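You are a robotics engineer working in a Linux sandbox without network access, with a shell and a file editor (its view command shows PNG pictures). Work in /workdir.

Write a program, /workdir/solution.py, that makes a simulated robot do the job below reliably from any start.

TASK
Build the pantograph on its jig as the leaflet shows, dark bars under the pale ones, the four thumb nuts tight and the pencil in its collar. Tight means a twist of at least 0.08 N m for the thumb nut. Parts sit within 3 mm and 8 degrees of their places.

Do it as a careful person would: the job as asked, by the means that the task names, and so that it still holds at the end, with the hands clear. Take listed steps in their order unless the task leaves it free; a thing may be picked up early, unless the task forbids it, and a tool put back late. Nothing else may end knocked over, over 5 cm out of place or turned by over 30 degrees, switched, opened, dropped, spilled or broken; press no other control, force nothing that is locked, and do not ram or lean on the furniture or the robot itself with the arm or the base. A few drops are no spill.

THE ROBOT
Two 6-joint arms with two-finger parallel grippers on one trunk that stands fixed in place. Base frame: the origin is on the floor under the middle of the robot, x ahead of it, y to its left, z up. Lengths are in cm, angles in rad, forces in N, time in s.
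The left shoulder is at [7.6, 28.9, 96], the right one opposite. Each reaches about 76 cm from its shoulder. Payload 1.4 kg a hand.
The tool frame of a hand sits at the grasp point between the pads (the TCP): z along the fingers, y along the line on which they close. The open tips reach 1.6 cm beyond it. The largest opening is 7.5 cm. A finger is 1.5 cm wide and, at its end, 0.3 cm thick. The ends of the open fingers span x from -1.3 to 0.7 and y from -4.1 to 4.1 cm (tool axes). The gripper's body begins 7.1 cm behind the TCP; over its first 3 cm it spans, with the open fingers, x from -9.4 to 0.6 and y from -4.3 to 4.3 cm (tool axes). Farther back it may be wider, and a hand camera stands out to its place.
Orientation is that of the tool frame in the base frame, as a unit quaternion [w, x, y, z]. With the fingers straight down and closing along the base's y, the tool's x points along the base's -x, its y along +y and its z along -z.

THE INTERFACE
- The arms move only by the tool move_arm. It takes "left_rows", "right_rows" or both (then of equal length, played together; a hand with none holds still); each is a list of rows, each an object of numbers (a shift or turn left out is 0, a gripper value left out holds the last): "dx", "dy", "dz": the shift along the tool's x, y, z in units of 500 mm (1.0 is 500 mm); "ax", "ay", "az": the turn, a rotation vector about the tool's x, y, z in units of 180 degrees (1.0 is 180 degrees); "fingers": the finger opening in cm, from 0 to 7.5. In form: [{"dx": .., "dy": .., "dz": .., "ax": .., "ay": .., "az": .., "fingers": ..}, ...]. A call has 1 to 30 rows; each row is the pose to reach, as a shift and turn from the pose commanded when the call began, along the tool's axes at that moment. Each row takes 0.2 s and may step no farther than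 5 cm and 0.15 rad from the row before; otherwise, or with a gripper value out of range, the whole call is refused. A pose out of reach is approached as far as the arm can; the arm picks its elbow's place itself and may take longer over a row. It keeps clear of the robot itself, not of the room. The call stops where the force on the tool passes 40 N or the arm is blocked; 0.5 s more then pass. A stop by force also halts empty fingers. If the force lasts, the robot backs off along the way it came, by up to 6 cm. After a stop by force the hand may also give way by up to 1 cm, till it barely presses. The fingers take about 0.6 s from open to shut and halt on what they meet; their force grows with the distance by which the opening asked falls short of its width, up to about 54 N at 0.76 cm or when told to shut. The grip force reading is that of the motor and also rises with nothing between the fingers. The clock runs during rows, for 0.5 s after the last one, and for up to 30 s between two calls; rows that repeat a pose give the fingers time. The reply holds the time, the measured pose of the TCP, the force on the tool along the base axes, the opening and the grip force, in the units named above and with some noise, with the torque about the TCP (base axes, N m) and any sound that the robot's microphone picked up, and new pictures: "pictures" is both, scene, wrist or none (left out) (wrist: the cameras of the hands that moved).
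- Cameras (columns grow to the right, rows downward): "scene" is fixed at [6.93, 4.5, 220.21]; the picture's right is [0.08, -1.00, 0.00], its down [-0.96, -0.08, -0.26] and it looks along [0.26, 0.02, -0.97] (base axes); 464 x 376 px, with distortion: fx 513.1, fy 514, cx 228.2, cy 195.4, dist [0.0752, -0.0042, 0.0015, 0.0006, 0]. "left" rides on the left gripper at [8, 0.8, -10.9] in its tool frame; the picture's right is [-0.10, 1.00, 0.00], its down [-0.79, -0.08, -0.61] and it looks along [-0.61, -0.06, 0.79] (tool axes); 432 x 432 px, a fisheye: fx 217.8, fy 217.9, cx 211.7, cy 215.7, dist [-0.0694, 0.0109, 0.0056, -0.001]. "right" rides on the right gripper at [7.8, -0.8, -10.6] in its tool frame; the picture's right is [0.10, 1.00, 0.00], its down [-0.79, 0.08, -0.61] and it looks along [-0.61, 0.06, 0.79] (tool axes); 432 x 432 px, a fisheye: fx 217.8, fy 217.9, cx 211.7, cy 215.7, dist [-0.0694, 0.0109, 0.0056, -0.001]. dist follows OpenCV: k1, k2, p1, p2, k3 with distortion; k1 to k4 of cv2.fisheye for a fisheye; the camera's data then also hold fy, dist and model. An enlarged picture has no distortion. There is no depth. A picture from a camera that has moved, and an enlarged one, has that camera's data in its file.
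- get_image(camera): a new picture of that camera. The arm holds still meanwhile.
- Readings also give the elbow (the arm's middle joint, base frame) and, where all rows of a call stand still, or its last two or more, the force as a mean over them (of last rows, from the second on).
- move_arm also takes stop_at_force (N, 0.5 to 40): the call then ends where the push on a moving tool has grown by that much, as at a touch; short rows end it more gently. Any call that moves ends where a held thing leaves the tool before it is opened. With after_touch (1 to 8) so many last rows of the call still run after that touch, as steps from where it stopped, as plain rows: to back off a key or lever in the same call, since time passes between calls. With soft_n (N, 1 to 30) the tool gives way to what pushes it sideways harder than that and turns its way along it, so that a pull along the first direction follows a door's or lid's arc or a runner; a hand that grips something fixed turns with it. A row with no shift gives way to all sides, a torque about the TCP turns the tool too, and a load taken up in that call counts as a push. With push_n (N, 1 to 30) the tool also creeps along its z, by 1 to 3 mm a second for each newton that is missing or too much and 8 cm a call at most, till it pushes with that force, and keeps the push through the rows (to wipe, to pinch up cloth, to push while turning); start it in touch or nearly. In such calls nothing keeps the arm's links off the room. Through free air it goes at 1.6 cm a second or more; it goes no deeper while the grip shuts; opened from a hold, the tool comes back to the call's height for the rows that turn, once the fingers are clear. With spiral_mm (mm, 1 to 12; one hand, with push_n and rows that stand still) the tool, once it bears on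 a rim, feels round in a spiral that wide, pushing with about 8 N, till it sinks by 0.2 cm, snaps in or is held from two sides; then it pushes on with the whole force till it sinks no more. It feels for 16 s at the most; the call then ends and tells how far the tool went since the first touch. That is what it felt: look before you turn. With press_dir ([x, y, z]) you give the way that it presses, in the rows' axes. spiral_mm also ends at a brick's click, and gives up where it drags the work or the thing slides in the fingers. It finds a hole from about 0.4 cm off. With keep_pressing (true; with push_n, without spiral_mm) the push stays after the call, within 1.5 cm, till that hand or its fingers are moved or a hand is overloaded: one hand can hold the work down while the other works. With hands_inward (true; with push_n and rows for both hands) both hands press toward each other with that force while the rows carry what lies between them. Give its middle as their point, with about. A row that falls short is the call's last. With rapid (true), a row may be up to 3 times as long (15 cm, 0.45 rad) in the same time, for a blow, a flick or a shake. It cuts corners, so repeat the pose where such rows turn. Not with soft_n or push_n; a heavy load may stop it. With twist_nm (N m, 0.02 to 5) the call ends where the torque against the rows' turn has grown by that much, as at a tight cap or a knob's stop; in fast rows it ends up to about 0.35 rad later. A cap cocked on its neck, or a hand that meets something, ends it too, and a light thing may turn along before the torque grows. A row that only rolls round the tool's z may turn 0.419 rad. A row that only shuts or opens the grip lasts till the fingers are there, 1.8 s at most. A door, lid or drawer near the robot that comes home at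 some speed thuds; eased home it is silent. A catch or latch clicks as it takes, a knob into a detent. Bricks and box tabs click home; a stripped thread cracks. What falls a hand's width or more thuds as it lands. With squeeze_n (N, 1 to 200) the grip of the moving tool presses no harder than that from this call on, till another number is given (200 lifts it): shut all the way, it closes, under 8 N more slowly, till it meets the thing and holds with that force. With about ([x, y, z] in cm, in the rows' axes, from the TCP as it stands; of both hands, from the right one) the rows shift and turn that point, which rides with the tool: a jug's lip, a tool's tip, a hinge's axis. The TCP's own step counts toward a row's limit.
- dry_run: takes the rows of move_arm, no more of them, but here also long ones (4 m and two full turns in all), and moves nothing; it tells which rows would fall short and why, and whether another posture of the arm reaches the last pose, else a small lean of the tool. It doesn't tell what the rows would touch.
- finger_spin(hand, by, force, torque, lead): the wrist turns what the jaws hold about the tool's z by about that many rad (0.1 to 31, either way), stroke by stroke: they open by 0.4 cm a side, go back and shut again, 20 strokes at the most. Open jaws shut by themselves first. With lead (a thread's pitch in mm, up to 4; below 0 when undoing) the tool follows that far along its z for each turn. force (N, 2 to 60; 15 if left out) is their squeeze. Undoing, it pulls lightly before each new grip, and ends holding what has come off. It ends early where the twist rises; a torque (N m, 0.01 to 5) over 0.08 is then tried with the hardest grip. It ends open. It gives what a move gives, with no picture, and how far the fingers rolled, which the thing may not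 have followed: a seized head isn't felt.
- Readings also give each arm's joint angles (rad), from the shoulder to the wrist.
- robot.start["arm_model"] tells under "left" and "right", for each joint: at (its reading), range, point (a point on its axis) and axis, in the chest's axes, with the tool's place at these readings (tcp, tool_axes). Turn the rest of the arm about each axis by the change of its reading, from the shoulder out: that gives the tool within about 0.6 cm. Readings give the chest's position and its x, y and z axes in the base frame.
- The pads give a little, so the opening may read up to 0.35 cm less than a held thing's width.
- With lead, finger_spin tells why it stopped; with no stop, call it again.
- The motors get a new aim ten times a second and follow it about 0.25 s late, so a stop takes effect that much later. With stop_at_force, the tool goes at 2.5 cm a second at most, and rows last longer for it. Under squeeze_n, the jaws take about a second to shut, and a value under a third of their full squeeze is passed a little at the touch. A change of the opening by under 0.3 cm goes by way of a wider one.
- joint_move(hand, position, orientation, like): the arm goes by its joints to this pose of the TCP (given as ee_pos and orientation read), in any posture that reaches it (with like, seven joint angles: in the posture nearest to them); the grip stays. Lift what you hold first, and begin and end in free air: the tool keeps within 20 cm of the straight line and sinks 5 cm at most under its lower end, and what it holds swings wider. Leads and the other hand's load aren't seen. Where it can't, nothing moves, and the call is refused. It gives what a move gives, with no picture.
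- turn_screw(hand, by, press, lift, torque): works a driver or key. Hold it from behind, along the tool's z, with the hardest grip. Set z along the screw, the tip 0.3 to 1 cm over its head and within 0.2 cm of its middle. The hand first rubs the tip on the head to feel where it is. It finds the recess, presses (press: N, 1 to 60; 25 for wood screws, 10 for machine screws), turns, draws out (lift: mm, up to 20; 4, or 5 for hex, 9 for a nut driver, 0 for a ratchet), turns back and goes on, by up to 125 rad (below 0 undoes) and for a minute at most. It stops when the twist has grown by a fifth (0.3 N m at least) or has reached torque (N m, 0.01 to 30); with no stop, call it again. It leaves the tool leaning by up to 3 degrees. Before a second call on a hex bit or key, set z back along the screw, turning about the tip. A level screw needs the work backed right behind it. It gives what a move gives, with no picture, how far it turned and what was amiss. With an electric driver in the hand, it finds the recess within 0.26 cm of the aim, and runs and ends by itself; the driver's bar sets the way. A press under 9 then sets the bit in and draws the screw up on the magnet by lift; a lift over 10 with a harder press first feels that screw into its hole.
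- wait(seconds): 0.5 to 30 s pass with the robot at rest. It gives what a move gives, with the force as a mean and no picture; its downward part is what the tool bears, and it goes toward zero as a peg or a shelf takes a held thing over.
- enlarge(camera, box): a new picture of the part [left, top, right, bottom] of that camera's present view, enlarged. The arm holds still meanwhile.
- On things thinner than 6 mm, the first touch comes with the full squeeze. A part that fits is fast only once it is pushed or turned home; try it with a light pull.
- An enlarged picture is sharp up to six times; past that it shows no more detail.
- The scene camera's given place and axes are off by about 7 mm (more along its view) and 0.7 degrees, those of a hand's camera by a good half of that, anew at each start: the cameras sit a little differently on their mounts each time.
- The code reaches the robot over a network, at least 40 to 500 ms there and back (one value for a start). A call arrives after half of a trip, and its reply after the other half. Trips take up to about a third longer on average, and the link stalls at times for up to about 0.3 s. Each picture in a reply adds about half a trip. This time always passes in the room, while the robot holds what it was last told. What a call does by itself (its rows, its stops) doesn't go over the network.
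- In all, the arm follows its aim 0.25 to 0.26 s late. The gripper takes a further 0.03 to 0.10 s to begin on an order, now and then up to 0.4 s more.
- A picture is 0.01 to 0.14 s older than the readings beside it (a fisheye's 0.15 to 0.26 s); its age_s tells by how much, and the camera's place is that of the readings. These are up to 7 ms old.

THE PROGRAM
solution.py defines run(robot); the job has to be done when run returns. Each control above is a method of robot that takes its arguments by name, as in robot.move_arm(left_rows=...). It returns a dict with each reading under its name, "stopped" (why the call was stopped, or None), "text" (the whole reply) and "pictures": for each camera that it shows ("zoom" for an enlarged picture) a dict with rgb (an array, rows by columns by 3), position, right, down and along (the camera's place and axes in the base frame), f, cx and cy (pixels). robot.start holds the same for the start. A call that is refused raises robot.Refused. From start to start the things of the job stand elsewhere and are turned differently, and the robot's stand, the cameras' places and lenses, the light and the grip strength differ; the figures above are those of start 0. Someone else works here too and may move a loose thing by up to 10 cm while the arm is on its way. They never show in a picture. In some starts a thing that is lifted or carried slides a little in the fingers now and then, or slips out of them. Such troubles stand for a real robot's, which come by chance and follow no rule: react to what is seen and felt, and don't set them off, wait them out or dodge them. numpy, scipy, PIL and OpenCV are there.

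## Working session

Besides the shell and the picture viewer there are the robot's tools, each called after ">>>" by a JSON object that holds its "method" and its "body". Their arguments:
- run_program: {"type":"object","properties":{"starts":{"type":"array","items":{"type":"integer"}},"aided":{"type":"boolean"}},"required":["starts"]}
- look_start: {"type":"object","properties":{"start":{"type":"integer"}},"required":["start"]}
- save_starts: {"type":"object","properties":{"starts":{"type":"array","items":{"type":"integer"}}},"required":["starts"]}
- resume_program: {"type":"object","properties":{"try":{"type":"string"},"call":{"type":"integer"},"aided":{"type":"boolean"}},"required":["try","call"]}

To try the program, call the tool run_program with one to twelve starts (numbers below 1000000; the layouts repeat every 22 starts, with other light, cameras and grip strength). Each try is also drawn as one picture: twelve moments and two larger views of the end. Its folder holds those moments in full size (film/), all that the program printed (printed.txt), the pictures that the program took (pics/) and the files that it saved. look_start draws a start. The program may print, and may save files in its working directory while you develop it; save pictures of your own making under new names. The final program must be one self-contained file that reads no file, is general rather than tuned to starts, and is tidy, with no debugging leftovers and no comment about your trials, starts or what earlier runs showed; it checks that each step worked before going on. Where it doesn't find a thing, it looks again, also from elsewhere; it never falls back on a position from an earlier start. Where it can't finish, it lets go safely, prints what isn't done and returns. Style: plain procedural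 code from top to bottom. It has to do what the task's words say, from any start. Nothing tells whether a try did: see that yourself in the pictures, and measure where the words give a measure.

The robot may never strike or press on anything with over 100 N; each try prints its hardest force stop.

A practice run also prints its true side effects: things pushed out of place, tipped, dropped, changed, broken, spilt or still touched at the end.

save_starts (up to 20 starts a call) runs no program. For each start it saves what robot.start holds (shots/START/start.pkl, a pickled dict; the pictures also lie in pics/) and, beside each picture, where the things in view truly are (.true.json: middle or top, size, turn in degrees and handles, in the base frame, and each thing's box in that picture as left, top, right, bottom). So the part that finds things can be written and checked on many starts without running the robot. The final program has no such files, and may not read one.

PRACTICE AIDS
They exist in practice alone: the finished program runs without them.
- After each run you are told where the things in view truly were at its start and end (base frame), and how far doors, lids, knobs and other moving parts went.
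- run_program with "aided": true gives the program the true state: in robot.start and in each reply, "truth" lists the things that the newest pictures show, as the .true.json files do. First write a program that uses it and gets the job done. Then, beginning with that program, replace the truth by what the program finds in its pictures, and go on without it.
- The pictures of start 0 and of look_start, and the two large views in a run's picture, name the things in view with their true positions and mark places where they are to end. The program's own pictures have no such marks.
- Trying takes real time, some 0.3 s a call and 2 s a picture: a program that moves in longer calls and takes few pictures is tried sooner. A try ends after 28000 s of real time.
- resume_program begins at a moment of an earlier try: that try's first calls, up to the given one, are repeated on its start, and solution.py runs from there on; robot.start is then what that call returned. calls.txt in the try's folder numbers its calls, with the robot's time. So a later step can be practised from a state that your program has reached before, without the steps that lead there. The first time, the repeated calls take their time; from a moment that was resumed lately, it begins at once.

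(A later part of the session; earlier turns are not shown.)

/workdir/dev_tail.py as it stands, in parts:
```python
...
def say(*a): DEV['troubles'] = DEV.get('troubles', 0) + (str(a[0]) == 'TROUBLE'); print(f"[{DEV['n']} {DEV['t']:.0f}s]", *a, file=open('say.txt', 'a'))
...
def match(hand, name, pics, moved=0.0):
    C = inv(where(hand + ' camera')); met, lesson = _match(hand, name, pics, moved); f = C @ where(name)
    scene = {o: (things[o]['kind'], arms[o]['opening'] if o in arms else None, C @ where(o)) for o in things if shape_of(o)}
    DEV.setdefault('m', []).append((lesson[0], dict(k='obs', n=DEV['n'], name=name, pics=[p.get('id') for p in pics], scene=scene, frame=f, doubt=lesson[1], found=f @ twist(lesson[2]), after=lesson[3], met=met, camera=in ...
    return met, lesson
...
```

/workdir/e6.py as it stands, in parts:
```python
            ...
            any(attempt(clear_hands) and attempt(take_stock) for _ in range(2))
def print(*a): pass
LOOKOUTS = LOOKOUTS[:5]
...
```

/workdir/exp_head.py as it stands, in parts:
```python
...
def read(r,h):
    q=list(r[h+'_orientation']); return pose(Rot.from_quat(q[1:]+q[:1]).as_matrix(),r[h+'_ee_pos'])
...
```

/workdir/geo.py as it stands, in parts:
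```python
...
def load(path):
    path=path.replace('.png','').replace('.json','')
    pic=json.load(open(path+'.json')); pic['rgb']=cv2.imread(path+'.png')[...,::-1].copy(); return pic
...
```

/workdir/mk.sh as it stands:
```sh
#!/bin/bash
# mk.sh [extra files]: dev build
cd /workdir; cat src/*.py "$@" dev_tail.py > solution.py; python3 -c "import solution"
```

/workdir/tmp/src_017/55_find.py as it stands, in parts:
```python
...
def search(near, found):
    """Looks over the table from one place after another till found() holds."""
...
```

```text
Traceback (most recent call last):
  File "solution.py", line 1874, in run
    except Exception: say(traceback.format_exc()); print(traceback.format_exc()[-100:])
                      ~~~^^^^^^^^^^^^^^^^^^^^^^^^
  File "solution.py", line 1812, in say
    def say(*a): DEV['troubles'] = DEV.get('troubles', 0) + (str(a[0]) == 'TROUBLE'); print(f"[{DEV['n']} {DEV['t']:.0f}s]", *a, file=open('say.txt', 'a'))
                                                                                      ~~~~~^^^^^^^^^^^^^^^^^^^^^^^^^^^^^^^^^^^^^^^^^^^^^^^^^^^^^^^^^^^^^^^^
TypeError: print() got an unexpected keyword argument 'file'

During handling of the above exception, another exception occurred:

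Traceback (most recent call last):
  File "solution.py", line 1876, in run
    say('wall', time.time() - t0, 'cpu', time.process_time())
    ~~~^^^^^^^^^^^^^^^^^^^^^^^^^^^^^^^^^^^^^^^^^^^^^^^^^^^^^^
  File "solution.py", line 1812, in say
    def say(*a): DEV['troubles'] = DEV.get('troubles', 0) + (str(a[0]) == 'TROUBLE'); print(f"[{DEV['n']} {DEV['t']:.0f}s]", *a, file=open('say.txt', 'a'))
                                                                                      ~~~~~^^^^^^^^^^^^^^^^^^^^^^^^^^^^^^^^^^^^^^^^^^^^^^^^^^^^^^^^^^^^^^^^
TypeError: print() got an unexpected keyword argument 'file'

start 108: the program crashed; ended at 0 s after 0 calls; force stops 0; side effects: none; picture: runs/017_start108/film.png
truly, at the start (base frame, cm): pantograph jig middle [45.7, 27.0, 76.5], turned -90.0 degrees; pivot post middle [31.1, 24.1, 76.3], turned -161.0 degrees; pivot post middle [27.8, 18.8, 76.3], turned 7.0 degrees; pivot post middle [50.7, 2.7, 76.3], turned 149.0 degrees; pivot post middle [60.4, 30.5, 76.3], turned 100.0 degrees; long dark bar middle [38.9, 58.1, 75.7], turned -3.0 degrees; short dark bar middle [39.5, 68.1, 75.7], turned -3.0 degrees; short pale bar middle [38.6, 53.1, 75.7], turned -3.0 degrees; long pale bar middle [40.0, 64.1, 76.4], turned 178.0 degrees; red pencil stub middle [53.6, -4.5, 78.7], turned 85.0 degrees; thumb nut middle [36.7, -7.9, 74.7], turned -61.0 degrees; thumb nut middle [37.9, -3.2, 74.7], turned 159.0 degrees; thumb nut middle [31.0, 8.4, 74.7], turned -150.0 degrees; thumb nut middle [29.4, 13.5, 74.7], turned -37.0 degrees; pencil block middle [53.6, -4.6, 76.0], turned 85.0 degrees; bar rest middle [39.1, 60.6, 74.7], turned -93.0 degrees
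truly, at the end (base frame, cm): pantograph jig middle [45.7, 27.0, 76.5], turned -90.0 degrees; pivot post middle [31.1, 24.1, 76.3], turned -161.0 degrees; pivot post middle [27.8, 18.8, 76.3], turned 7.0 degrees; pivot post middle [50.7, 2.7, 76.3], turned 149.0 degrees; pivot post middle [60.4, 30.5, 76.3], turned 100.0 degrees; long dark bar middle [38.9, 58.1, 75.7], turned -3.0 degrees; short dark bar middle [39.5, 68.1, 75.7], turned -3.0 degrees; short pale bar middle [38.6, 53.1, 75.7], turned -3.0 degrees; long pale bar middle [40.0, 64.1, 76.4], turned 178.0 degrees; red pencil stub middle [53.6, -4.5, 78.7], turned 85.0 degrees; thumb nut middle [36.7, -7.9, 74.7], turned -61.0 degrees; thumb nut middle [37.9, -3.2, 74.7], turned 159.0 degrees; thumb nut middle [31.0, 8.4, 74.7], turned -150.0 degrees; thumb nut middle [29.4, 13.5, 74.7], turned -37.0 degrees; pencil block middle [53.6, -4.6, 76.0], turned 85.0 degrees; bar rest middle [39.1, 60.6, 74.7], turned -93.0 degrees
Traceback (most recent call last):
  File "solution.py", line 1873, in run
    try: _run(Proxy(robot))
         ~~~~^^^^^^^^^^^^^^
  File "solution.py", line 1762, in run
    begin(robot)
    ~~~~~^^^^^^^
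  File "solution.py", line 1778, in begin
    INJ['p'] = INJ_MODES[INJ['rng'].integers(len(INJ_MODES))]; INJ['skip'] = set(); say('MODE', INJ['p'])
                                                                                    ~~~^^^^^^^^^^^^^^^^^^
  File "solution.py", line 1812, in say
    def say(*a): DEV['troubles'] = DEV.get('troubles', 0) + (str(a[0]) == 'TROUBLE'); print(f"[{DEV['n']} {DEV['t']:.0f}s]", *a, file=open('say.txt', 'a'))
                                                                                      ~~~~~^^^^^^^^^^^^^^^^^^^^^^^^^^^^^^^^^^^^^^^^^^^^^^^^^^^^^^^^^^^^^^^^
TypeError: print() got an unexpected keyword argument 'file'

During handling of the above exception, another exception occurred:

Traceback (most recent call last):
  File "solution.py", line 1874, in run
    except Exception: say(traceback.format_exc()); print(traceback.format_exc()[-100:])
                      ~~~^^^^^^^^^^^^^^^^^^^^^^^^
  File "solution.py", line 1812, in say
    def say(*a): DEV['troubles'] = DEV.get('troubles', 0) + (str(a[0]) == 'TROUBLE'); print(f"[{DEV['n']} {DEV['t']:.0f}s]", *a, file=open('say.txt', 'a'))
                                                                                      ~~~~~^^^^^^^^^^^^^^^^^^^^^^^^^^^^^^^^^^^^^^^^^^^^^^^^^^^^^^^^^^^^^^^^
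TypeError: print() got an unexpected keyword argument 'file'

During handling of the above exception, another exception occurred:

Traceback (most recent call last):
  File "solution.py", line 1876, in run
    say('wall', time.time() - t0, 'cpu', time.process_time())
    ~~~^^^^^^^^^^^^^^^^^^^^^^^^^^^^^^^^^^^^^^^^^^^^^^^^^^^^^^
  File "solution.py", line 1812, in say
    def say(*a): DEV['troubles'] = DEV.get('troubles', 0) + (str(a[0]) == 'TROUBLE'); print(f"[{DEV['n']} {DEV['t']:.0f}s]", *a, file=open('say.txt', 'a'))
                                                                                      ~~~~~^^^^^^^^^^^^^^^^^^^^^^^^^^^^^^^^^^^^^^^^^^^^^^^^^^^^^^^^^^^^^^^^
TypeError: print() got an unexpected keyword argument 'file'
```

```bash
cd /workdir; rm -rf runs/017_*/film; sed -i "s/^def print(\*a): pass/import builtins\ndef print(*a, **k):\n    if k: builtins.print(*a, **k)/" e6.py; cat > smoke.py <<'E'
# replays a logged run's replies for the first calls, to catch silly errors
import pickle,os,sys,cv2,runpy
L=pickle.load(open('/workdir/runs/016_start71/log.pkl','rb')); C=[l for l in L if l['k']=='call']
os.makedirs('/tmp/smoke',exist_ok=True); os.chdir('/tmp/smoke'); open('say.txt','w')
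class Done(BaseException): pass
class R:
    start=L[0]['start']; n=0
    class Refused(Exception): pass
    def __getattr__(s,name):
        def f(**kw):
            c=C[R.n]; R.n+=1
            if c['name']!=name or R.n>int((sys.argv+[70])[1]): raise Done
            return dict(c['r'],pictures={k.split('_')[1]:dict(p,rgb=cv2.imdecode(p['rgb'],1)) for k,p in c['pics'].items()})
        return f
try: runpy.run_path('/workdir/solution.py')['run'](R())
except Done: print('smoke ok after',R.n,'calls')
else: print(open('say.txt').read()[-700:])
E
./mk.sh e6.py; python3 smoke.py
```

```text
smoke ok after 69 calls
```

>>> {"method": "run_program", "body": {"starts": [88,90,92,93,95,97,99,103,104,105,106,108], "aided": true}}

```text
start 88: the program ran to its end; ended at 1966 s after 922 calls; force stops 0; side effects: none; picture: runs/018_start88/film.png
truly, at the start (base frame, cm): pantograph jig middle [45.7, -3.0, 76.5], turned -90.0 degrees; pivot post middle [61.1, -36.0, 76.3], turned 0.0 degrees; pivot post middle [27.4, -21.7, 76.3], turned -33.0 degrees; pivot post middle [61.8, -16.8, 76.3], turned 169.0 degrees; pivot post middle [42.0, -26.7, 76.3], turned -129.0 degrees; long dark bar middle [39.1, 29.3, 75.7], turned 10.0 degrees; short dark bar middle [37.5, 39.2, 75.7], turned 10.0 degrees; short pale bar middle [40.0, 24.4, 75.7], turned 10.0 degrees; long pale bar middle [38.3, 34.3, 76.4], turned 10.0 degrees; red pencil stub middle [59.7, -26.3, 78.7], turned 117.0 degrees; thumb nut middle [30.1, -8.2, 74.7], turned 99.0 degrees; thumb nut middle [33.5, -25.4, 74.7], turned -172.0 degrees; thumb nut middle [48.8, -29.0, 74.7], turned -79.0 degrees; thumb nut middle [30.0, -2.9, 74.7], turned -134.0 degrees; bar rest middle [38.7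, 31.8, 74.7], turned -80.0 degrees
truly, at the end (base frame, cm): pantograph jig middle [45.7, -3.0, 76.5], turned -90.0 degrees; pivot post middle [54.2, -3.0, 77.5], turned 0.0 degrees; pivot post middle [46.2, 4.8, 77.5], turned -92.0 degrees; pivot post middle [38.2, -3.0, 77.5], turned 180.0 degrees; long dark bar middle [46.2, 4.7, 77.9], turned -44.0 degrees; short dark bar middle [42.2, -6.8, 77.9], turned -44.0 degrees; short pale bar middle [42.2, 0.9, 78.5], turned 44.0 degrees; long pale bar middle [46.2, -10.7, 79.2], turned -136.0 degrees; red pencil stub middle [38.2, -18.4, 80.2], turned 135.0 degrees; thumb nut middle [41.2, -3.4, 77.0], turned 139.0 degrees; thumb nut middle [46.2, -10.7, 80.1], turned -24.0 degrees; thumb nut middle [54.2, -3.0, 79.5], turned -57.0 degrees; thumb nut middle [46.2, 4.8, 80.1], turned -117.0 degrees; bar rest middle [38.7, 31.8, 74.7], turned -80.0 degrees; address label middle [49.2, 54.5, 81.5], turned -90.0 degrees; label feeder middle [51.8, 54.5, 77.7], turned -90.0 degrees

start 90: the program ran to its end; ended at 874 s after 539 calls; force stops 0; side effects: none; picture: runs/018_start90/film.png
truly, at the start (base frame, cm): pantograph jig middle [55.7, -23.0, 76.5], turned -90.0 degrees; pivot post middle [39.0, -19.9, 76.3], turned -111.0 degrees; pivot post middle [39.5, -57.1, 76.3], turned -34.0 degrees; pivot post middle [70.2, -41.2, 76.3], turned 113.0 degrees; pivot post middle [50.0, -46.5, 76.3], turned 15.0 degrees; long dark bar middle [51.8, 10.9, 75.7], turned 33.0 degrees; short dark bar middle [46.4, 19.3, 75.7], turned 33.0 degrees; short pale bar middle [54.5, 6.7, 75.7], turned 33.0 degrees; long pale bar middle [49.1, 15.1, 76.4], turned 33.0 degrees; red pencil stub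 middle [73.3, -48.2, 78.7], turned 112.0 degrees; thumb nut middle [55.3, -47.6, 74.7], turned -5.0 degrees; thumb nut middle [45.7, -52.1, 74.7], turned 23.0 degrees; thumb nut middle [39.8, -24.2, 74.7], turned -42.0 degrees; thumb nut middle [64.7, -47.5, 74.7], turned -154.0 degrees; bar rest middle [50.5, 13.0, 74.7], turned -57.0 degrees
truly, at the end (base frame, cm): pantograph jig middle [55.7, -23.0, 76.5], turned -90.0 degrees; pivot post middle [56.2, -15.3, 77.5], turned -90.0 degrees; pivot post middle [64.2, -23.0, 77.5], turned 0.0 degrees; pivot post middle [48.2, -23.0, 77.5], turned 90.0 degrees; pivot post middle [56.2, -30.7, 77.5], turned 0.0 degrees; long dark bar middle [56.2, -15.3, 77.9], turned -44.0 degrees; short dark bar middle [52.2, -26.8, 77.9], turned -44.0 degrees; short pale bar middle [52.5, -16.5, 77.9], turned 41.0 degrees; long pale bar middle [49.1, 15.1, 76.4], turned 33.0 degrees; red pencil stub middle [73.3, -48.2, 78.7], turned 112.0 degrees; thumb nut middle [55.3, -47.6, 74.7], turned -5.0 degrees; thumb nut middle [45.7, -52.1, 74.7], turned 23.0 degrees; thumb nut middle [39.8, -24.2, 74.7], turned -42.0 degrees; thumb nut middle [64.7, -47.5, 74.7], turned -154.0 degrees; address label middle [59.2, 34.5, 81.5], turned -90.0 degrees; brown carton back bottom flap middle [43.8, 67.5, 75.1], turned to 0.0 degrees (shut 90.0, open 0.0)
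truly, parts that move: brown carton right bottom flap turns from 90 (shut) to 0 (open) degrees: -0 at the start, -0 to -0 on the way, -0 at the end; brown carton back bottom flap turns from 90 (shut) to 0 (open) degrees: 0 at the start, 0 to 0 on the way, 0 at the end

start 92: the program ran to its end; ended at 772 s after 415 calls; force stops 0; side effects: none; picture: runs/018_start92/film.png
truly, at the start (base frame, cm): pantograph jig middle [45.7, -3.0, 76.5], turned -90.0 degrees; pivot post middle [68.9, -37.0, 76.3], turned -145.0 degrees; pivot post middle [34.1, -37.5, 76.3], turned -143.0 degrees; pivot post middle [50.4, -37.2, 76.3], turned 180.0 degrees; pivot post middle [71.2, -33.1, 76.3], turned -74.0 degrees; long dark bar middle [42.4, 30.2, 75.7], turned -24.0 degrees; short dark bar middle [46.5, 39.3, 75.7], turned -24.0 degrees; short pale bar middle [40.3, 25.7, 75.7], turned -24.0 degrees; long pale bar middle [44.4, 34.8, 76.4], turned -24.0 degrees; red pencil stub middle [53.9, -25.6, 78.7], turned 91.0 degrees; thumb nut middle [52.3, -31.3, 74.7], turned -161.0 degrees; thumb nut middle [40.3, -28.4, 74.7], turned 62.0 degrees; thumb nut middle [29.3, -31.0, 74.7], turned -169.0 degrees; bar rest middle [43.4, 32.5, 74.7], turned -114.0 degrees; pencil block middle [53.9, -25.7, 76.0], turned 91.0 degrees
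truly, at the end (base frame, cm): pantograph jig middle [45.7, -3.0, 76.5], turned -90.0 degrees; pivot post middle [46.2, 4.7, 77.5], turned -91.0 degrees; pivot post middle [46.2, -10.8, 77.5], turned 0.0 degrees; pivot post middle [54.2, -3.0, 77.5], turned -179.0 degrees; pivot post middle [28.2, -2.7, 74.8], turned -179.0 degrees; long dark bar middle [42.4, 30.2, 75.7], turned -24.0 degrees; short pale bar middle [40.3, 25.7, 75.7], turned -24.0 degrees; red pencil stub middle [53.9, -25.6, 78.7], turned 91.0 degrees; thumb nut middle [52.3, -31.3, 74.7], turned -161.0 degrees; thumb nut middle [60.8, -25.3, 74.7], turned 46.0 degrees; thumb nut middle [40.3, -28.4, 74.7], turned 62.0 degrees; thumb nut middle [29.3, -31.0, 74.7], turned -169.0 degrees; bar rest middle [43.4, 32.5, 74.7], turned -114.0 degrees; address label middle [49.2, 54.5, 81.5], turned -90.0 degrees; label feeder middle [51.8, 54.5, 77.7], turned -90.0 degrees; pencil block middle [53.9, -25.7, 76.0], turned 91.0 degrees

start 93: the program ran to its end; ended at 1782 s after 1011 calls; force stops 0; side effects: none; picture: runs/018_start93/film.png
truly, at the start (base frame, cm): pantograph jig middle [45.7, 27.0, 76.5], turned -90.0 degrees; pivot post middle [28.5, 38.1, 76.3], turned -25.0 degrees; pivot post middle [29.0, 21.8, 76.3], turned -148.0 degrees; pivot post middle [64.8, -2.8, 76.3], turned 133.0 degrees; pivot post middle [56.0, -4.3, 76.3], turned 167.0 degrees; long dark bar middle [42.7, 55.7, 75.7], turned -12.0 degrees; short dark bar middle [44.8, 65.5, 75.7], turned -12.0 degrees; short pale bar middle [41.6, 50.8, 75.7], turned -12.0 degrees; long pale bar middle [43.7, 60.6, 76.4], turned -12.0 degrees; red pencil stub middle [64.9, 8.4, 78.7], turned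 94.0 degrees; thumb nut middle [41.7, 4.6, 74.7], turned -57.0 degrees; thumb nut middle [46.9, 2.8, 74.7], turned 34.0 degrees; thumb nut middle [37.2, -1.3, 74.7], turned 20.0 degrees; thumb nut middle [51.4, -2.0, 74.7], turned 109.0 degrees; bar rest middle [43.2, 58.1, 74.7], turned -102.0 degrees; leaflet middle [71.8, 40.4, 87.3], turned -98.0 degrees
truly, at the end (base frame, cm): pantograph jig middle [45.7, 27.0, 76.5], turned -90.0 degrees; pivot post middle [54.2, 27.0, 77.5], turned 0.0 degrees; pivot post middle [38.2, 27.0, 77.5], turned 180.0 degrees; pivot post middle [46.2, 19.3, 77.5], turned 179.0 degrees; pivot post middle [46.2, 34.7, 77.5], turned 180.0 degrees; long dark bar middle [46.2, 34.7, 77.9], turned -44.0 degrees; short dark bar middle [42.2, 23.1, 77.9], turned -44.0 degrees; short pale bar middle [42.2, 30.8, 78.5], turned 44.0 degrees; long pale bar middle [46.2, 19.3, 79.2], turned -136.0 degrees; red pencil stub middle [65.2, 13.2, 74.4], turned 76.0 degrees; thumb nut middle [46.2, 34.7, 79.5], turned 166.0 degrees; thumb nut middle [54.2, 27.0, 79.5], turned 54.0 degrees; thumb nut middle [38.2, 27.0, 80.1], turned 7.0 degrees; thumb nut middle [46.2, 19.3, 80.1], turned 41.0 degrees; bar rest middle [43.2, 58.1, 74.7], turned -102.0 degrees

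start 95: the program ran to its end; ended at 973 s after 445 calls; force stops 0; side effects: none; picture: runs/018_start95/film.png
truly, at the start (base frame, cm): pantograph jig middle [40.5, -2.0, 76.5], turned 84.0 degrees; pivot post middle [43.7, -34.3, 76.3], turned 64.0 degrees; pivot post middle [23.2, -25.4, 76.3], turned 20.0 degrees; pivot post middle [51.9, -36.1, 76.3], turned 162.0 degrees; pivot post middle [56.9, -9.0, 76.3], turned -131.0 degrees; long dark bar middle [39.7, 26.0, 75.7], turned 0.0 degrees; short dark bar middle [39.7, 36.0, 75.7], turned 0.0 degrees; short pale bar middle [39.7, 21.0, 75.7], turned 0.0 degrees; long pale bar middle [34.7, 41.8, 75.0], turned 6.0 degrees; red pencil stub middle [64.4, -27.7, 78.7], turned 78.0 degrees; thumb nut middle [41.0, -28.0, 74.7], turned 68.0 degrees; thumb nut middle [22.6, -18.5, 74.7], turned -136.0 degrees; thumb nut middle [33.7, -35.5, 74.7], turned 70.0 degrees; thumb nut middle [28.0, -28.2, 74.7], turned 143.0 degrees; bar rest middle [39.7, 28.5, 74.7], turned -90.0 degrees; pencil block middle [64.4, -27.8, 76.0], turned 78.0 degrees
truly, at the end (base frame, cm): pantograph jig middle [40.5, -2.0, 76.5], turned 84.0 degrees; pivot post middle [32.0, -1.1, 77.5], turned 173.0 degrees; pivot post middle [39.1, -9.6, 77.5], turned 83.0 degrees; pivot post middle [40.9, 5.7, 77.5], turned -97.0 degrees; pivot post middle [48.0, -2.9, 77.5], turned 173.0 degrees; long dark bar middle [39.1, -9.6, 77.9], turned -50.0 degrees; short dark bar middle [44.5, 1.4, 77.9], turned -51.0 degrees; short pale bar middle [43.6, -6.3, 78.5], turned -143.0 degrees; long pale bar middle [41.5, 13.1, 77.0], turned 30.0 degrees; red pencil stub middle [64.4, -27.7, 78.7], turned 78.0 degrees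; thumb nut middle [41.0, -28.0, 74.7], turned 68.0 degrees; thumb nut middle [22.6, -18.5, 74.7], turned -136.0 degrees; thumb nut middle [33.7, -35.5, 74.7], turned 70.0 degrees; thumb nut middle [28.0, -28.2, 74.7], turned 143.0 degrees; address label middle [44.2, 54.5, 81.5], turned -90.0 degrees; bar rest middle [39.7, 28.5, 74.7], turned -90.0 degrees

start 97: the program ran to its end; ended at 571 s after 329 calls; force stops 0; side effects: none; picture: runs/018_start97/film.png
truly, at the start (base frame, cm): pantograph jig middle [45.7, -3.0, 76.5], turned -90.0 degrees; pivot post middle [28.1, -28.2, 76.3], turned -139.0 degrees; pivot post middle [45.7, -32.6, 76.3], turned 20.0 degrees; pivot post middle [40.4, -29.1, 76.3], turned 139.0 degrees; pivot post middle [47.1, -28.5, 76.3], turned -90.0 degrees; long dark bar middle [44.4, 25.1, 75.7], turned -7.0 degrees; short dark bar middle [45.6, 35.1, 75.7], turned -7.0 degrees; short pale bar middle [43.8, 20.2, 75.7], turned -7.0 degrees; long pale bar middle [50.4, 42.2, 75.0], turned -168.0 degrees; red pencil stub middle [62.9, -29.0, 78.7], turned 81.0 degrees; thumb nut middle [30.5, -36.2, 74.7], turned -47.0 degrees; thumb nut middle [36.0, -32.4, 74.7], turned -171.0 degrees; thumb nut middle [50.5, -37.2, 74.7], turned -177.0 degrees; thumb nut middle [53.5, -25.0, 74.7], turned -11.0 degrees; address label middle [49.2, 54.5, 81.5], turned -90.0 degrees; bar rest middle [44.7, 27.6, 74.7], turned -97.0 degrees
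truly, at the end (base frame, cm): pantograph jig middle [45.7, -3.0, 76.5], turned -90.0 degrees; pivot post middle [46.2, 4.7, 77.5], turned -180.0 degrees; pivot post middle [46.2, -10.7, 77.5], turned 90.0 degrees; pivot post middle [54.2, -3.0, 77.5], turned 180.0 degrees; pivot post middle [38.2, -3.0, 77.5], turned -90.0 degrees; long dark bar middle [46.6, 7.3, 76.6], turned -43.0 degrees; short dark bar middle [45.6, 35.1, 75.7], turned -7.0 degrees; short pale bar middle [43.8, 20.2, 75.7], turned -7.0 degrees; long pale bar middle [50.4, 42.2, 75.0], turned -168.0 degrees; red pencil stub middle [62.9, -29.0, 78.7], turned 81.0 degrees; thumb nut middle [30.5, -36.2, 74.7], turned -47.0 degrees; thumb nut middle [36.0, -32.4, 74.7], turned -171.0 degrees; thumb nut middle [50.5, -37.2, 74.7], turned -177.0 degrees; thumb nut middle [53.5, -25.0, 74.7], turned -11.0 degrees; bar rest middle [44.7, 27.6, 74.7], turned -97.0 degrees; address label middle [49.2, 54.5, 81.5], turned -90.0 degrees

start 99: the program ran to its end; ended at 847 s after 446 calls; force stops 0; side effects: none; picture: runs/018_start99/film.png
truly, at the start (base frame, cm): pantograph jig middle [52.0, 0.3, 76.5], turned 88.0 degrees; pivot post middle [44.4, -26.7, 76.3], turned -60.0 degrees; pivot post middle [42.9, -31.8, 76.3], turned 128.0 degrees; pivot post middle [51.1, -21.2, 76.3], turned -33.0 degrees; pivot post middle [56.6, -25.6, 76.3], turned 54.0 degrees; long dark bar middle [50.3, 35.2, 75.7], turned 14.0 degrees; short dark bar middle [47.9, 44.9, 75.7], turned 14.0 degrees; short pale bar middle [51.5, 30.3, 75.7], turned 14.0 degrees; long pale bar middle [49.1, 40.1, 76.4], turned 14.0 degrees; red pencil stub middle [63.3, -22.4, 78.7], turned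 94.0 degrees; thumb nut middle [38.8, -26.1, 74.7], turned -119.0 degrees; thumb nut middle [52.3, -31.1, 74.7], turned -96.0 degrees; thumb nut middle [31.3, -29.7, 74.7], turned 99.0 degrees; thumb nut middle [32.1, -19.3, 74.7], turned -109.0 degrees; bar rest middle [49.7, 37.6, 74.7], turned -76.0 degrees
truly, at the end (base frame, cm): pantograph jig middle [52.0, 0.3, 76.5], turned 88.0 degrees; pivot post middle [43.5, 0.6, 77.5], turned -91.0 degrees; pivot post middle [51.8, 8.1, 77.5], turned 178.0 degrees; pivot post middle [51.3, -7.4, 77.5], turned -1.0 degrees; pivot post middle [59.5, 0.1, 77.5], turned 88.0 degrees; long dark bar middle [51.3, -7.4, 77.9], turned -46.0 degrees; short dark bar middle [55.7, 4.1, 77.9], turned -46.0 degrees; short pale bar middle [43.7, 18.1, 76.3], turned -26.0 degrees; long pale bar middle [49.1, 40.1, 76.4], turned 14.0 degrees; red pencil stub middle [63.3, -22.4, 78.7], turned 94.0 degrees; thumb nut middle [38.8, -26.1, 74.7], turned -119.0 degrees; thumb nut middle [52.3, -31.1, 74.7], turned -96.0 degrees; thumb nut middle [31.3, -29.7, 74.7], turned 99.0 degrees; thumb nut middle [32.1, -19.3, 74.7], turned -109.0 degrees; bar rest middle [49.7, 37.6, 74.7], turned -76.0 degrees; address label middle [54.2, 59.5, 81.5], turned -90.0 degrees

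start 103: the program ran to its end; ended at 2136 s after 1078 calls; force stops 0; side effects: none; picture: runs/018_start103/film.png
truly, at the start (base frame, cm): pantograph jig middle [55.7, 7.0, 76.5], turned -90.0 degrees; pivot post middle [40.2, 10.8, 76.3], turned 36.0 degrees; pivot post middle [47.6, -23.9, 76.3], turned 81.0 degrees; pivot post middle [50.9, -20.1, 76.3], turned -113.0 degrees; pivot post middle [42.0, -18.2, 76.3], turned -62.0 degrees; long dark bar middle [53.6, 39.2, 75.7], turned 11.0 degrees; short dark bar middle [51.7, 49.0, 75.7], turned 11.0 degrees; short pale bar middle [54.5, 34.3, 75.7], turned 11.0 degrees; long pale bar middle [52.7, 44.1, 76.4], turned 11.0 degrees; red pencil stub middle [61.2, -15.8, 78.7], turned 96.0 degrees; thumb nut middle [70.5, -23.5, 74.7], turned 66.0 degrees; thumb nut middle [72.7, -18.4, 74.7], turned 59.0 degrees; thumb nut middle [55.7, -18.4, 74.7], turned 18.0 degrees; thumb nut middle [40.6, 0.7, 74.7], turned 139.0 degrees; bar rest middle [53.1, 41.7, 74.7], turned -79.0 degrees; address label middle [59.2, 64.5, 81.5], turned -90.0 degrees
truly, at the end (base frame, cm): pantograph jig middle [55.7, 7.0, 76.5], turned -90.0 degrees; pivot post middle [56.3, 14.7, 77.5], turned -2.0 degrees; pivot post middle [48.3, 7.0, 77.5], turned 90.0 degrees; long dark bar middle [56.2, 14.8, 77.9], turned -44.0 degrees; short dark bar middle [52.3, 3.1, 77.9], turned -44.0 degrees; short pale bar middle [52.2, 10.9, 78.5], turned 44.0 degrees; long pale bar middle [56.2, -0.7, 79.2], turned -136.0 degrees; red pencil stub middle [48.2, -8.5, 80.2], turned 59.0 degrees; thumb nut middle [56.3, 14.7, 80.1], turned 136.0 degrees; thumb nut middle [56.3, -0.8, 80.1], turned 91.0 degrees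; thumb nut middle [43.3, -4.0, 75.0], turned 48.0 degrees; thumb nut middle [64.2, 7.0, 79.5], turned 157.0 degrees; bar rest middle [53.0, 41.9, 74.7], turned -80.0 degrees

start 104: the program ran to its end; ended at 2303 s after 1104 calls; force stops 0; side effects: panto pencil is still touched; picture: runs/018_start104/film.png
truly, at the start (base frame, cm): pantograph jig middle [55.7, -8.0, 76.5], turned -90.0 degrees; pivot post middle [50.3, -39.6, 76.3], turned 108.0 degrees; pivot post middle [37.9, -28.6, 76.3], turned 111.0 degrees; pivot post middle [45.2, -37.9, 76.3], turned -43.0 degrees; pivot post middle [38.2, -33.0, 76.3], turned 44.0 degrees; long dark bar middle [60.6, 24.1, 75.7], turned 32.0 degrees; short dark bar middle [55.3, 32.7, 75.7], turned 32.0 degrees; short pale bar middle [63.2, 19.9, 75.7], turned 32.0 degrees; long pale bar middle [58.0, 28.4, 76.4], turned 32.0 degrees; red pencil stub middle [70.9, -38.1, 78.7], turned 61.0 degrees; thumb nut middle [39.8, -8.6, 74.7], turned -95.0 degrees; thumb nut middle [51.6, -31.7, 74.7], turned 140.0 degrees; thumb nut middle [57.0, -37.5, 74.7], turned -15.0 degrees; thumb nut middle [44.4, -32.1, 74.7], turned -57.0 degrees; address label middle [59.2, 49.5, 81.5], turned -90.0 degrees; label feeder middle [61.8, 49.5, 77.7], turned -90.0 degrees
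truly, at the end (base frame, cm): pantograph jig middle [55.7, -8.0, 76.5], turned -90.0 degrees; pivot post middle [56.2, -0.3, 77.5], turned 90.0 degrees; pivot post middle [48.2, -8.0, 77.5], turned 180.0 degrees; pivot post middle [64.2, -8.1, 77.5], turned 0.0 degrees; pivot post middle [56.1, -15.7, 77.5], turned 90.0 degrees; long dark bar middle [56.2, -0.3, 77.9], turned -44.0 degrees; short dark bar middle [52.1, -11.9, 77.9], turned -44.0 degrees; short pale bar middle [52.2, -4.1, 78.5], turned -136.0 degrees; long pale bar middle [56.0, -15.7, 79.2], turned -137.0 degrees; red pencil stub middle [47.9, -23.3, 82.2], turned 105.0 degrees; thumb nut middle [51.4, -0.7, 76.7], turned 138.0 degrees; thumb nut middle [48.2, -8.0, 80.1], turned 143.0 degrees; thumb nut middle [56.0, -15.7, 80.2], turned -6.0 degrees; thumb nut middle [56.2, -0.3, 79.5], turned -39.0 degrees; pencil block middle [70.8, -38.2, 76.0], turned 61.0 degrees; address label middle [59.2, 49.5, 81.5], turned -90.0 degrees

start 105: the program ran to its end; ended at 1810 s after 959 calls; force stops 0; side effects: none; picture: runs/018_start105/film.png
truly, at the start (base frame, cm): pantograph jig middle [52.4, -14.5, 76.5], turned -91.0 degrees; pivot post middle [38.1, -23.2, 76.3], turned -94.0 degrees; pivot post middle [57.2, -47.7, 76.3], turned 145.0 degrees; pivot post middle [68.7, -26.2, 76.3], turned -48.0 degrees; pivot post middle [42.4, -47.6, 76.3], turned -146.0 degrees; long dark bar middle [55.6, 20.5, 75.7], turned 24.0 degrees; short dark bar middle [51.6, 29.6, 75.7], turned 24.0 degrees; short pale bar middle [57.6, 15.9, 75.7], turned 24.0 degrees; long pale bar middle [53.6, 25.0, 76.4], turned 24.0 degrees; red pencil stub middle [66.6, -39.7, 78.7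], turned 100.0 degrees; thumb nut middle [36.2, -17.2, 74.7], turned 1.0 degrees; thumb nut middle [53.6, -38.4, 74.7], turned -147.0 degrees; thumb nut middle [74.4, -38.0, 74.7], turned -179.0 degrees; thumb nut middle [65.0, -48.4, 74.7], turned -125.0 degrees; address label middle [59.2, 44.5, 81.5], turned -90.0 degrees; label feeder middle [61.8, 44.5, 77.7], turned -90.0 degrees
truly, at the end (base frame, cm): pantograph jig middle [52.4, -14.5, 76.5], turned -91.0 degrees; pivot post middle [53.0, -6.7, 77.5], turned -92.0 degrees; pivot post middle [60.9, -14.6, 77.5], turned 180.0 degrees; pivot post middle [44.9, -14.4, 77.5], turned -91.0 degrees; pivot post middle [52.8, -22.3, 77.5], turned -91.0 degrees; long dark bar middle [53.0, -6.7, 77.9], turned -45.0 degrees; short dark bar middle [48.9, -18.4, 77.9], turned 135.0 degrees; short pale bar middle [49.0, -10.6, 78.5], turned -137.0 degrees; long pale bar middle [52.8, -22.3, 79.2], turned -136.0 degrees; red pencil stub middle [44.8, -30.0, 80.2], turned 59.0 degrees; thumb nut middle [53.0, -6.7, 80.1], turned 32.0 degrees; thumb nut middle [60.9, -14.6, 79.5], turned -115.0 degrees; thumb nut middle [74.4, -38.0, 74.7], turned -179.0 degrees; thumb nut middle [49.4, -5.9, 76.7], turned -63.0 degrees; address label middle [59.2, 44.5, 81.5], turned -90.0 degrees; bar rest middle [54.6, 22.8, 74.7], turned -66.0 degrees

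start 106: the program ran to its end; ended at 697 s after 391 calls; force stops 0; side effects: none; picture: runs/018_start106/film.png
truly, at the start (base frame, cm): pantograph jig middle [50.7, -3.0, 76.5], turned -90.0 degrees; pivot post middle [63.2, -30.6, 76.3], turned 132.0 degrees; pivot post middle [41.7, -27.2, 76.3], turned 141.0 degrees; pivot post middle [32.0, -36.8, 76.3], turned -144.0 degrees; pivot post middle [39.9, -37.6, 76.3], turned 40.0 degrees; long dark bar middle [51.3, 27.0, 75.7], turned -32.0 degrees; short dark bar middle [56.7, 35.4, 75.7], turned -32.0 degrees; short pale bar middle [48.6, 22.8, 75.7], turned -32.0 degrees; long pale bar middle [54.0, 31.2, 76.4], turned -32.0 degrees; red pencil stub middle [55.7, -31.1, 78.7], turned 115.0 degrees; thumb nut middle [35.2, 1.0, 74.7], turned -58.0 degrees; thumb nut middle [37.6, -25.8, 74.7], turned 88.0 degrees; thumb nut middle [75.5, -34.5, 74.7], turned -123.0 degrees; thumb nut middle [35.8, -7.5, 74.7], turned -161.0 degrees; pencil block middle [55.7, -31.2, 76.0], turned 115.0 degrees; bar rest middle [52.7, 29.1, 74.7], turned -122.0 degrees
truly, at the end (base frame, cm): pantograph jig middle [50.7, -3.0, 76.5], turned -90.0 degrees; pivot post middle [59.2, -3.0, 77.5], turned -178.0 degrees; pivot post middle [51.2, 4.8, 77.5], turned -179.0 degrees; pivot post middle [51.2, -10.8, 77.5], turned -180.0 degrees; pivot post middle [57.2, -1.6, 76.8], turned -158.0 degrees; long dark bar middle [51.3, 27.0, 75.7], turned -32.0 degrees; short dark bar middle [56.7, 35.4, 75.7], turned -32.0 degrees; short pale bar middle [48.6, 22.8, 75.7], turned -32.0 degrees; long pale bar middle [54.0, 31.2, 76.4], turned -32.0 degrees; red pencil stub middle [55.7, -31.1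, 78.7], turned 115.0 degrees; thumb nut middle [35.2, 1.0, 74.7], turned -58.0 degrees; thumb nut middle [37.6, -25.8, 74.7], turned 88.0 degrees; thumb nut middle [75.5, -34.5, 74.7], turned -123.0 degrees; thumb nut middle [35.8, -7.5, 74.7], turned -161.0 degrees; address label middle [54.2, 54.5, 81.5], turned -90.0 degrees; bar rest middle [52.7, 29.1, 74.7], turned -122.0 degrees

start 108: the program ran to its end; ended at 529 s after 299 calls; force stops 0; side effects: none; picture: runs/018_start108/film.png
truly, at the start (base frame, cm): pantograph jig middle [45.7, 27.0, 76.5], turned -90.0 degrees; pivot post middle [31.1, 24.1, 76.3], turned -161.0 degrees; pivot post middle [27.8, 18.8, 76.3], turned 7.0 degrees; pivot post middle [50.7, 2.7, 76.3], turned 149.0 degrees; pivot post middle [60.4, 30.5, 76.3], turned 100.0 degrees; long dark bar middle [38.9, 58.1, 75.7], turned -3.0 degrees; short dark bar middle [39.5, 68.1, 75.7], turned -3.0 degrees; short pale bar middle [38.6, 53.1, 75.7], turned -3.0 degrees; long pale bar middle [40.0, 64.1, 76.4], turned 178.0 degrees; red pencil stub middle [53.6, -4.5, 78.7], turned 85.0 degrees; thumb nut middle [36.7, -7.9, 74.7], turned -61.0 degrees; thumb nut middle [37.9, -3.2, 74.7], turned 159.0 degrees; thumb nut middle [31.0, 8.4, 74.7], turned -150.0 degrees; thumb nut middle [29.4, 13.5, 74.7], turned -37.0 degrees; pencil block middle [53.6, -4.6, 76.0], turned 85.0 degrees; bar rest middle [39.1, 60.6, 74.7], turned -93.0 degrees
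truly, at the end (base frame, cm): pantograph jig middle [45.7, 27.0, 76.5], turned -90.0 degrees; pivot post middle [54.2, 27.0, 77.5], turned -180.0 degrees; pivot post middle [46.2, 34.8, 77.5], turned 0.0 degrees; pivot post middle [46.2, 19.3, 77.5], turned 90.0 degrees; pivot post middle [38.2, 27.0, 77.5], turned 91.0 degrees; long dark bar middle [46.2, 34.7, 77.9], turned -44.0 degrees; short dark bar middle [49.1, 47.1, 74.3], turned 0.0 degrees; short pale bar middle [38.6, 53.1, 75.7], turned -3.0 degrees; long pale bar middle [40.0, 64.1, 76.4], turned 178.0 degrees; red pencil stub middle [53.6, -4.5, 78.7], turned 85.0 degrees; thumb nut middle [36.7, -7.9, 74.7], turned -61.0 degrees; thumb nut middle [37.9, -3.2, 74.7], turned 159.0 degrees; thumb nut middle [31.0, 8.4, 74.7], turned -150.0 degrees; thumb nut middle [29.4, 13.5, 74.7], turned -37.0 degrees; bar rest middle [39.1, 60.6, 74.7], turned -93.0 degrees
```

```bash
cd /workdir; cat > t41.py <<'E'
import re,glob,sys,pickle,numpy as np
for d in sorted(glob.glob(f'runs/{sys.argv[1]}_*')):
    L=pickle.load(open(d+'/log.pkl','rb')); C=[l for l in L if l['k']=='call']; out=''; cur=None
    for l in open(d+'/say.txt'):
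        m=re.match(r'\[(\d+) ',l)
        if not m: continue
        n=int(m[1])
        if 'INJECT' in l:
            m=re.search(r'INJECT (.*?) (\d+) (\d+) \[(.*)\]',l); cur=m[1]; p=np.array(m[4].split(),float); w=re.sub(r' \d','',cur)
            old=[t['centre'] for c in C[:n-1] for t in c['r'].get('truth',[]) if w in t['name']]
            new=[t for c in C[n+2:n+40] for t in c['r'].get('truth',[]) if w in t['name'] and min(np.linalg.norm(np.subtract(old,t['centre']),axis=1))>.2]
            t=new[0] if new else None
            out+=f"\n{d.split('start')[1]} {n} {cur} z{p[2]-74:.0f} -> "+(f"{np.round(np.subtract(t['centre'],p)[:2]).astype(int)} z{t['foot_top_z'][0]-74:.1f} t{t['tilt']}:" if t else '?:')
        elif cur and 'TROUBLE' in l and 'inj' not in l: out+=' T('+l.split('TROUBLE ')[1].strip()[-14:]+')'
        elif cur and 'ident' in l and ' True ' in l: out+=' id'+re.findall(r'\[[^\[]*?\s(\d+)\.\]',l)[-1]
        elif cur and 'PLAN' in l: out+=' P'+('' if l.strip().endswith('None') else '>')
        elif cur and 'confirm '+cur in l: out+=' OK'; cur=None
    print('\n'.join(x[:170] for x in out.split('\n')[1:]))
E
python3 t41.py 018
```

```text
103 62 post 0 z8 -> [ 2 -3] z2.0 t90: id90 P
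103 82 post 3 z10 -> [-8  4] z2.0 t90: id90 P> P>
103 123 post 2 z6 -> [ 1 -2] z0.0 t0: id0 P OK
103 785 nut 0 z9 -> [ 6 -6] z-0.6 t57: id0 P> P P> P P> T(t where it was) id0 P> T(t where it was) id0 P> T(t where it was) id0 P> T(t where it was) id0 P
103 981 pencil z17 -> [3 1] z1.9 t90: id90 P> P> P OK
104 70 post 3 z10 -> [-9 -3] z0.0 t90: id90 P P P
104 182 post 2 z8 -> [ 0 -1] z2.0 t0: id0 P OK
104 538 nut 1 z11 -> [ 0 -6] z2.0 t0: id0 P
104 560 nut 2 z12 -> [-6 -3] z0.0 t0: id0 P T(t where it was) id0 P
104 597 nut 0 z12 -> [-2 -3] z0.0 t0: id0 P
104 621 nut 3 z12 -> [-1 -3] z4.8 t0: P P P P
104 930 pencil z19 -> [ 2 -2] z-0.4 t70: id90 id180 P T('t in its seat) id90 P> P
105 212 long dark bar z11 -> [6 6] z0.0 t0: id2 P OK
105 283 short dark bar z6 -> [3 5] z0.0 t0: id1 P OK
105 353 short pale bar z10 -> [4 0] z0.0 t0: id0 P> P OK
105 445 long pale bar z9 -> [4 3] z-0.1 t6: id4 P> P OK
105 537 nut 0 z12 -> [-19  21] z3.1 t0: id0 P
105 558 nut 3 z13 -> [-6 -1] z0.0 t0: id0 P P
105 759 nut 1 z11 -> [-3  1] z2.0 t180: id180 P T(taken this way) P> P P T(ht to its seat) id0 id0 P> T(taken this way) P T(ht to its seat) id180 P T(ht to its seat) id0 
105 913 pencil z17 -> [ 0 -2] z1.9 t90: id90 P OK
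106 75 post 1 z8 -> [1 0] z2.0 t90: id0 id90 P
106 106 post 0 z10 -> [  3 -10] z2.0 t0: id0 P OK
106 220 post 2 z10 -> [ -3 -10] z0.0 t90: id90 P P> P OK
108 192 long dark bar z11 -> [-2  7] z2.0 t17: id2 P OK
108 260 short dark bar z12 -> [ 2 13] z0.0 t0: id1 P T(ht to its seat) id0 P T(ht to its seat) id0 P T(ht to its seat) id0
88 74 post 0 z8 -> [-2  0] z2.0 t0: id0 P OK
88 188 post 1 z8 -> [2 1] z2.0 t0: id0 P OK
88 431 nut 2 z13 -> [-5  1] z1.6 t90: P P P
88 655 nut 3 z12 -> [-3 -3] z2.0 t0: id0 P T( is to be seen) T( is to be seen) T( is to be seen) T( is to be seen) P
88 807 pencil z19 -> [-3 -4] z0.0 t90: id90 id90 P> P OK
90 255 long dark bar z11 -> [5 7] z1.4 t0: id1 P OK
90 354 short dark bar z11 -> [3 2] z1.4 t0: id0 P> P OK
90 467 short pale bar z11 -> [4 6] z2.0 t14: id0 T( is to be seen) T( is to be seen) T( is to be seen)
92 121 post 1 z10 -> [-2 -8] z0.0 t0: id0 id0 id0 P> P OK
92 213 post 2 z8 -> [ 0 -2] z0.0 t90: id90 P> T(t where it was) id0 P> T(t where it was) id0 P> P P> P> T(s out of reach) P> T(s out of reach) P> T(s out of reach) P> P> 
93 83 post 0 z10 -> [-9 -1] z0.0 t90: id90 P
93 112 post 3 z10 -> [-6  1] z0.0 t0: id0 P OK
93 640 nut 2 z11 -> [  4 -14] z0.0 t180: id180 P
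93 676 nut 1 z11 -> [  3 -13] z2.0 t180: id0 id0 P OK
93 741 nut 3 z12 -> [ 3 -6] z0.0 t180: id0 P OK
93 904 pencil z17 -> [4 5] z-0.2 t90: id90 P T(ht to its seat) T('t in its seat) id90 P T(t where it was) id0 P P T(ht to its seat) id90 P T(ht to its seat) id90
95 199 long dark bar z11 -> [6 7] z2.0 t0: id0 P OK
95 357 long pale bar z11 -> [0 6] z2.0 t0: T( is to be seen) T( is to be seen) T( is to be seen)
97 246 long dark bar z11 -> [3 1] z2.0 t17: id0 P T(ht to its seat) id0 P T(ht to its seat) id0
99 239 long dark bar z11 -> [10 11] z2.0 t180: id1 P OK
99 367 short pale bar z6 -> [6 7] z2.0 t0: T( is to be seen) T( is to be seen) T( is to be seen)
```

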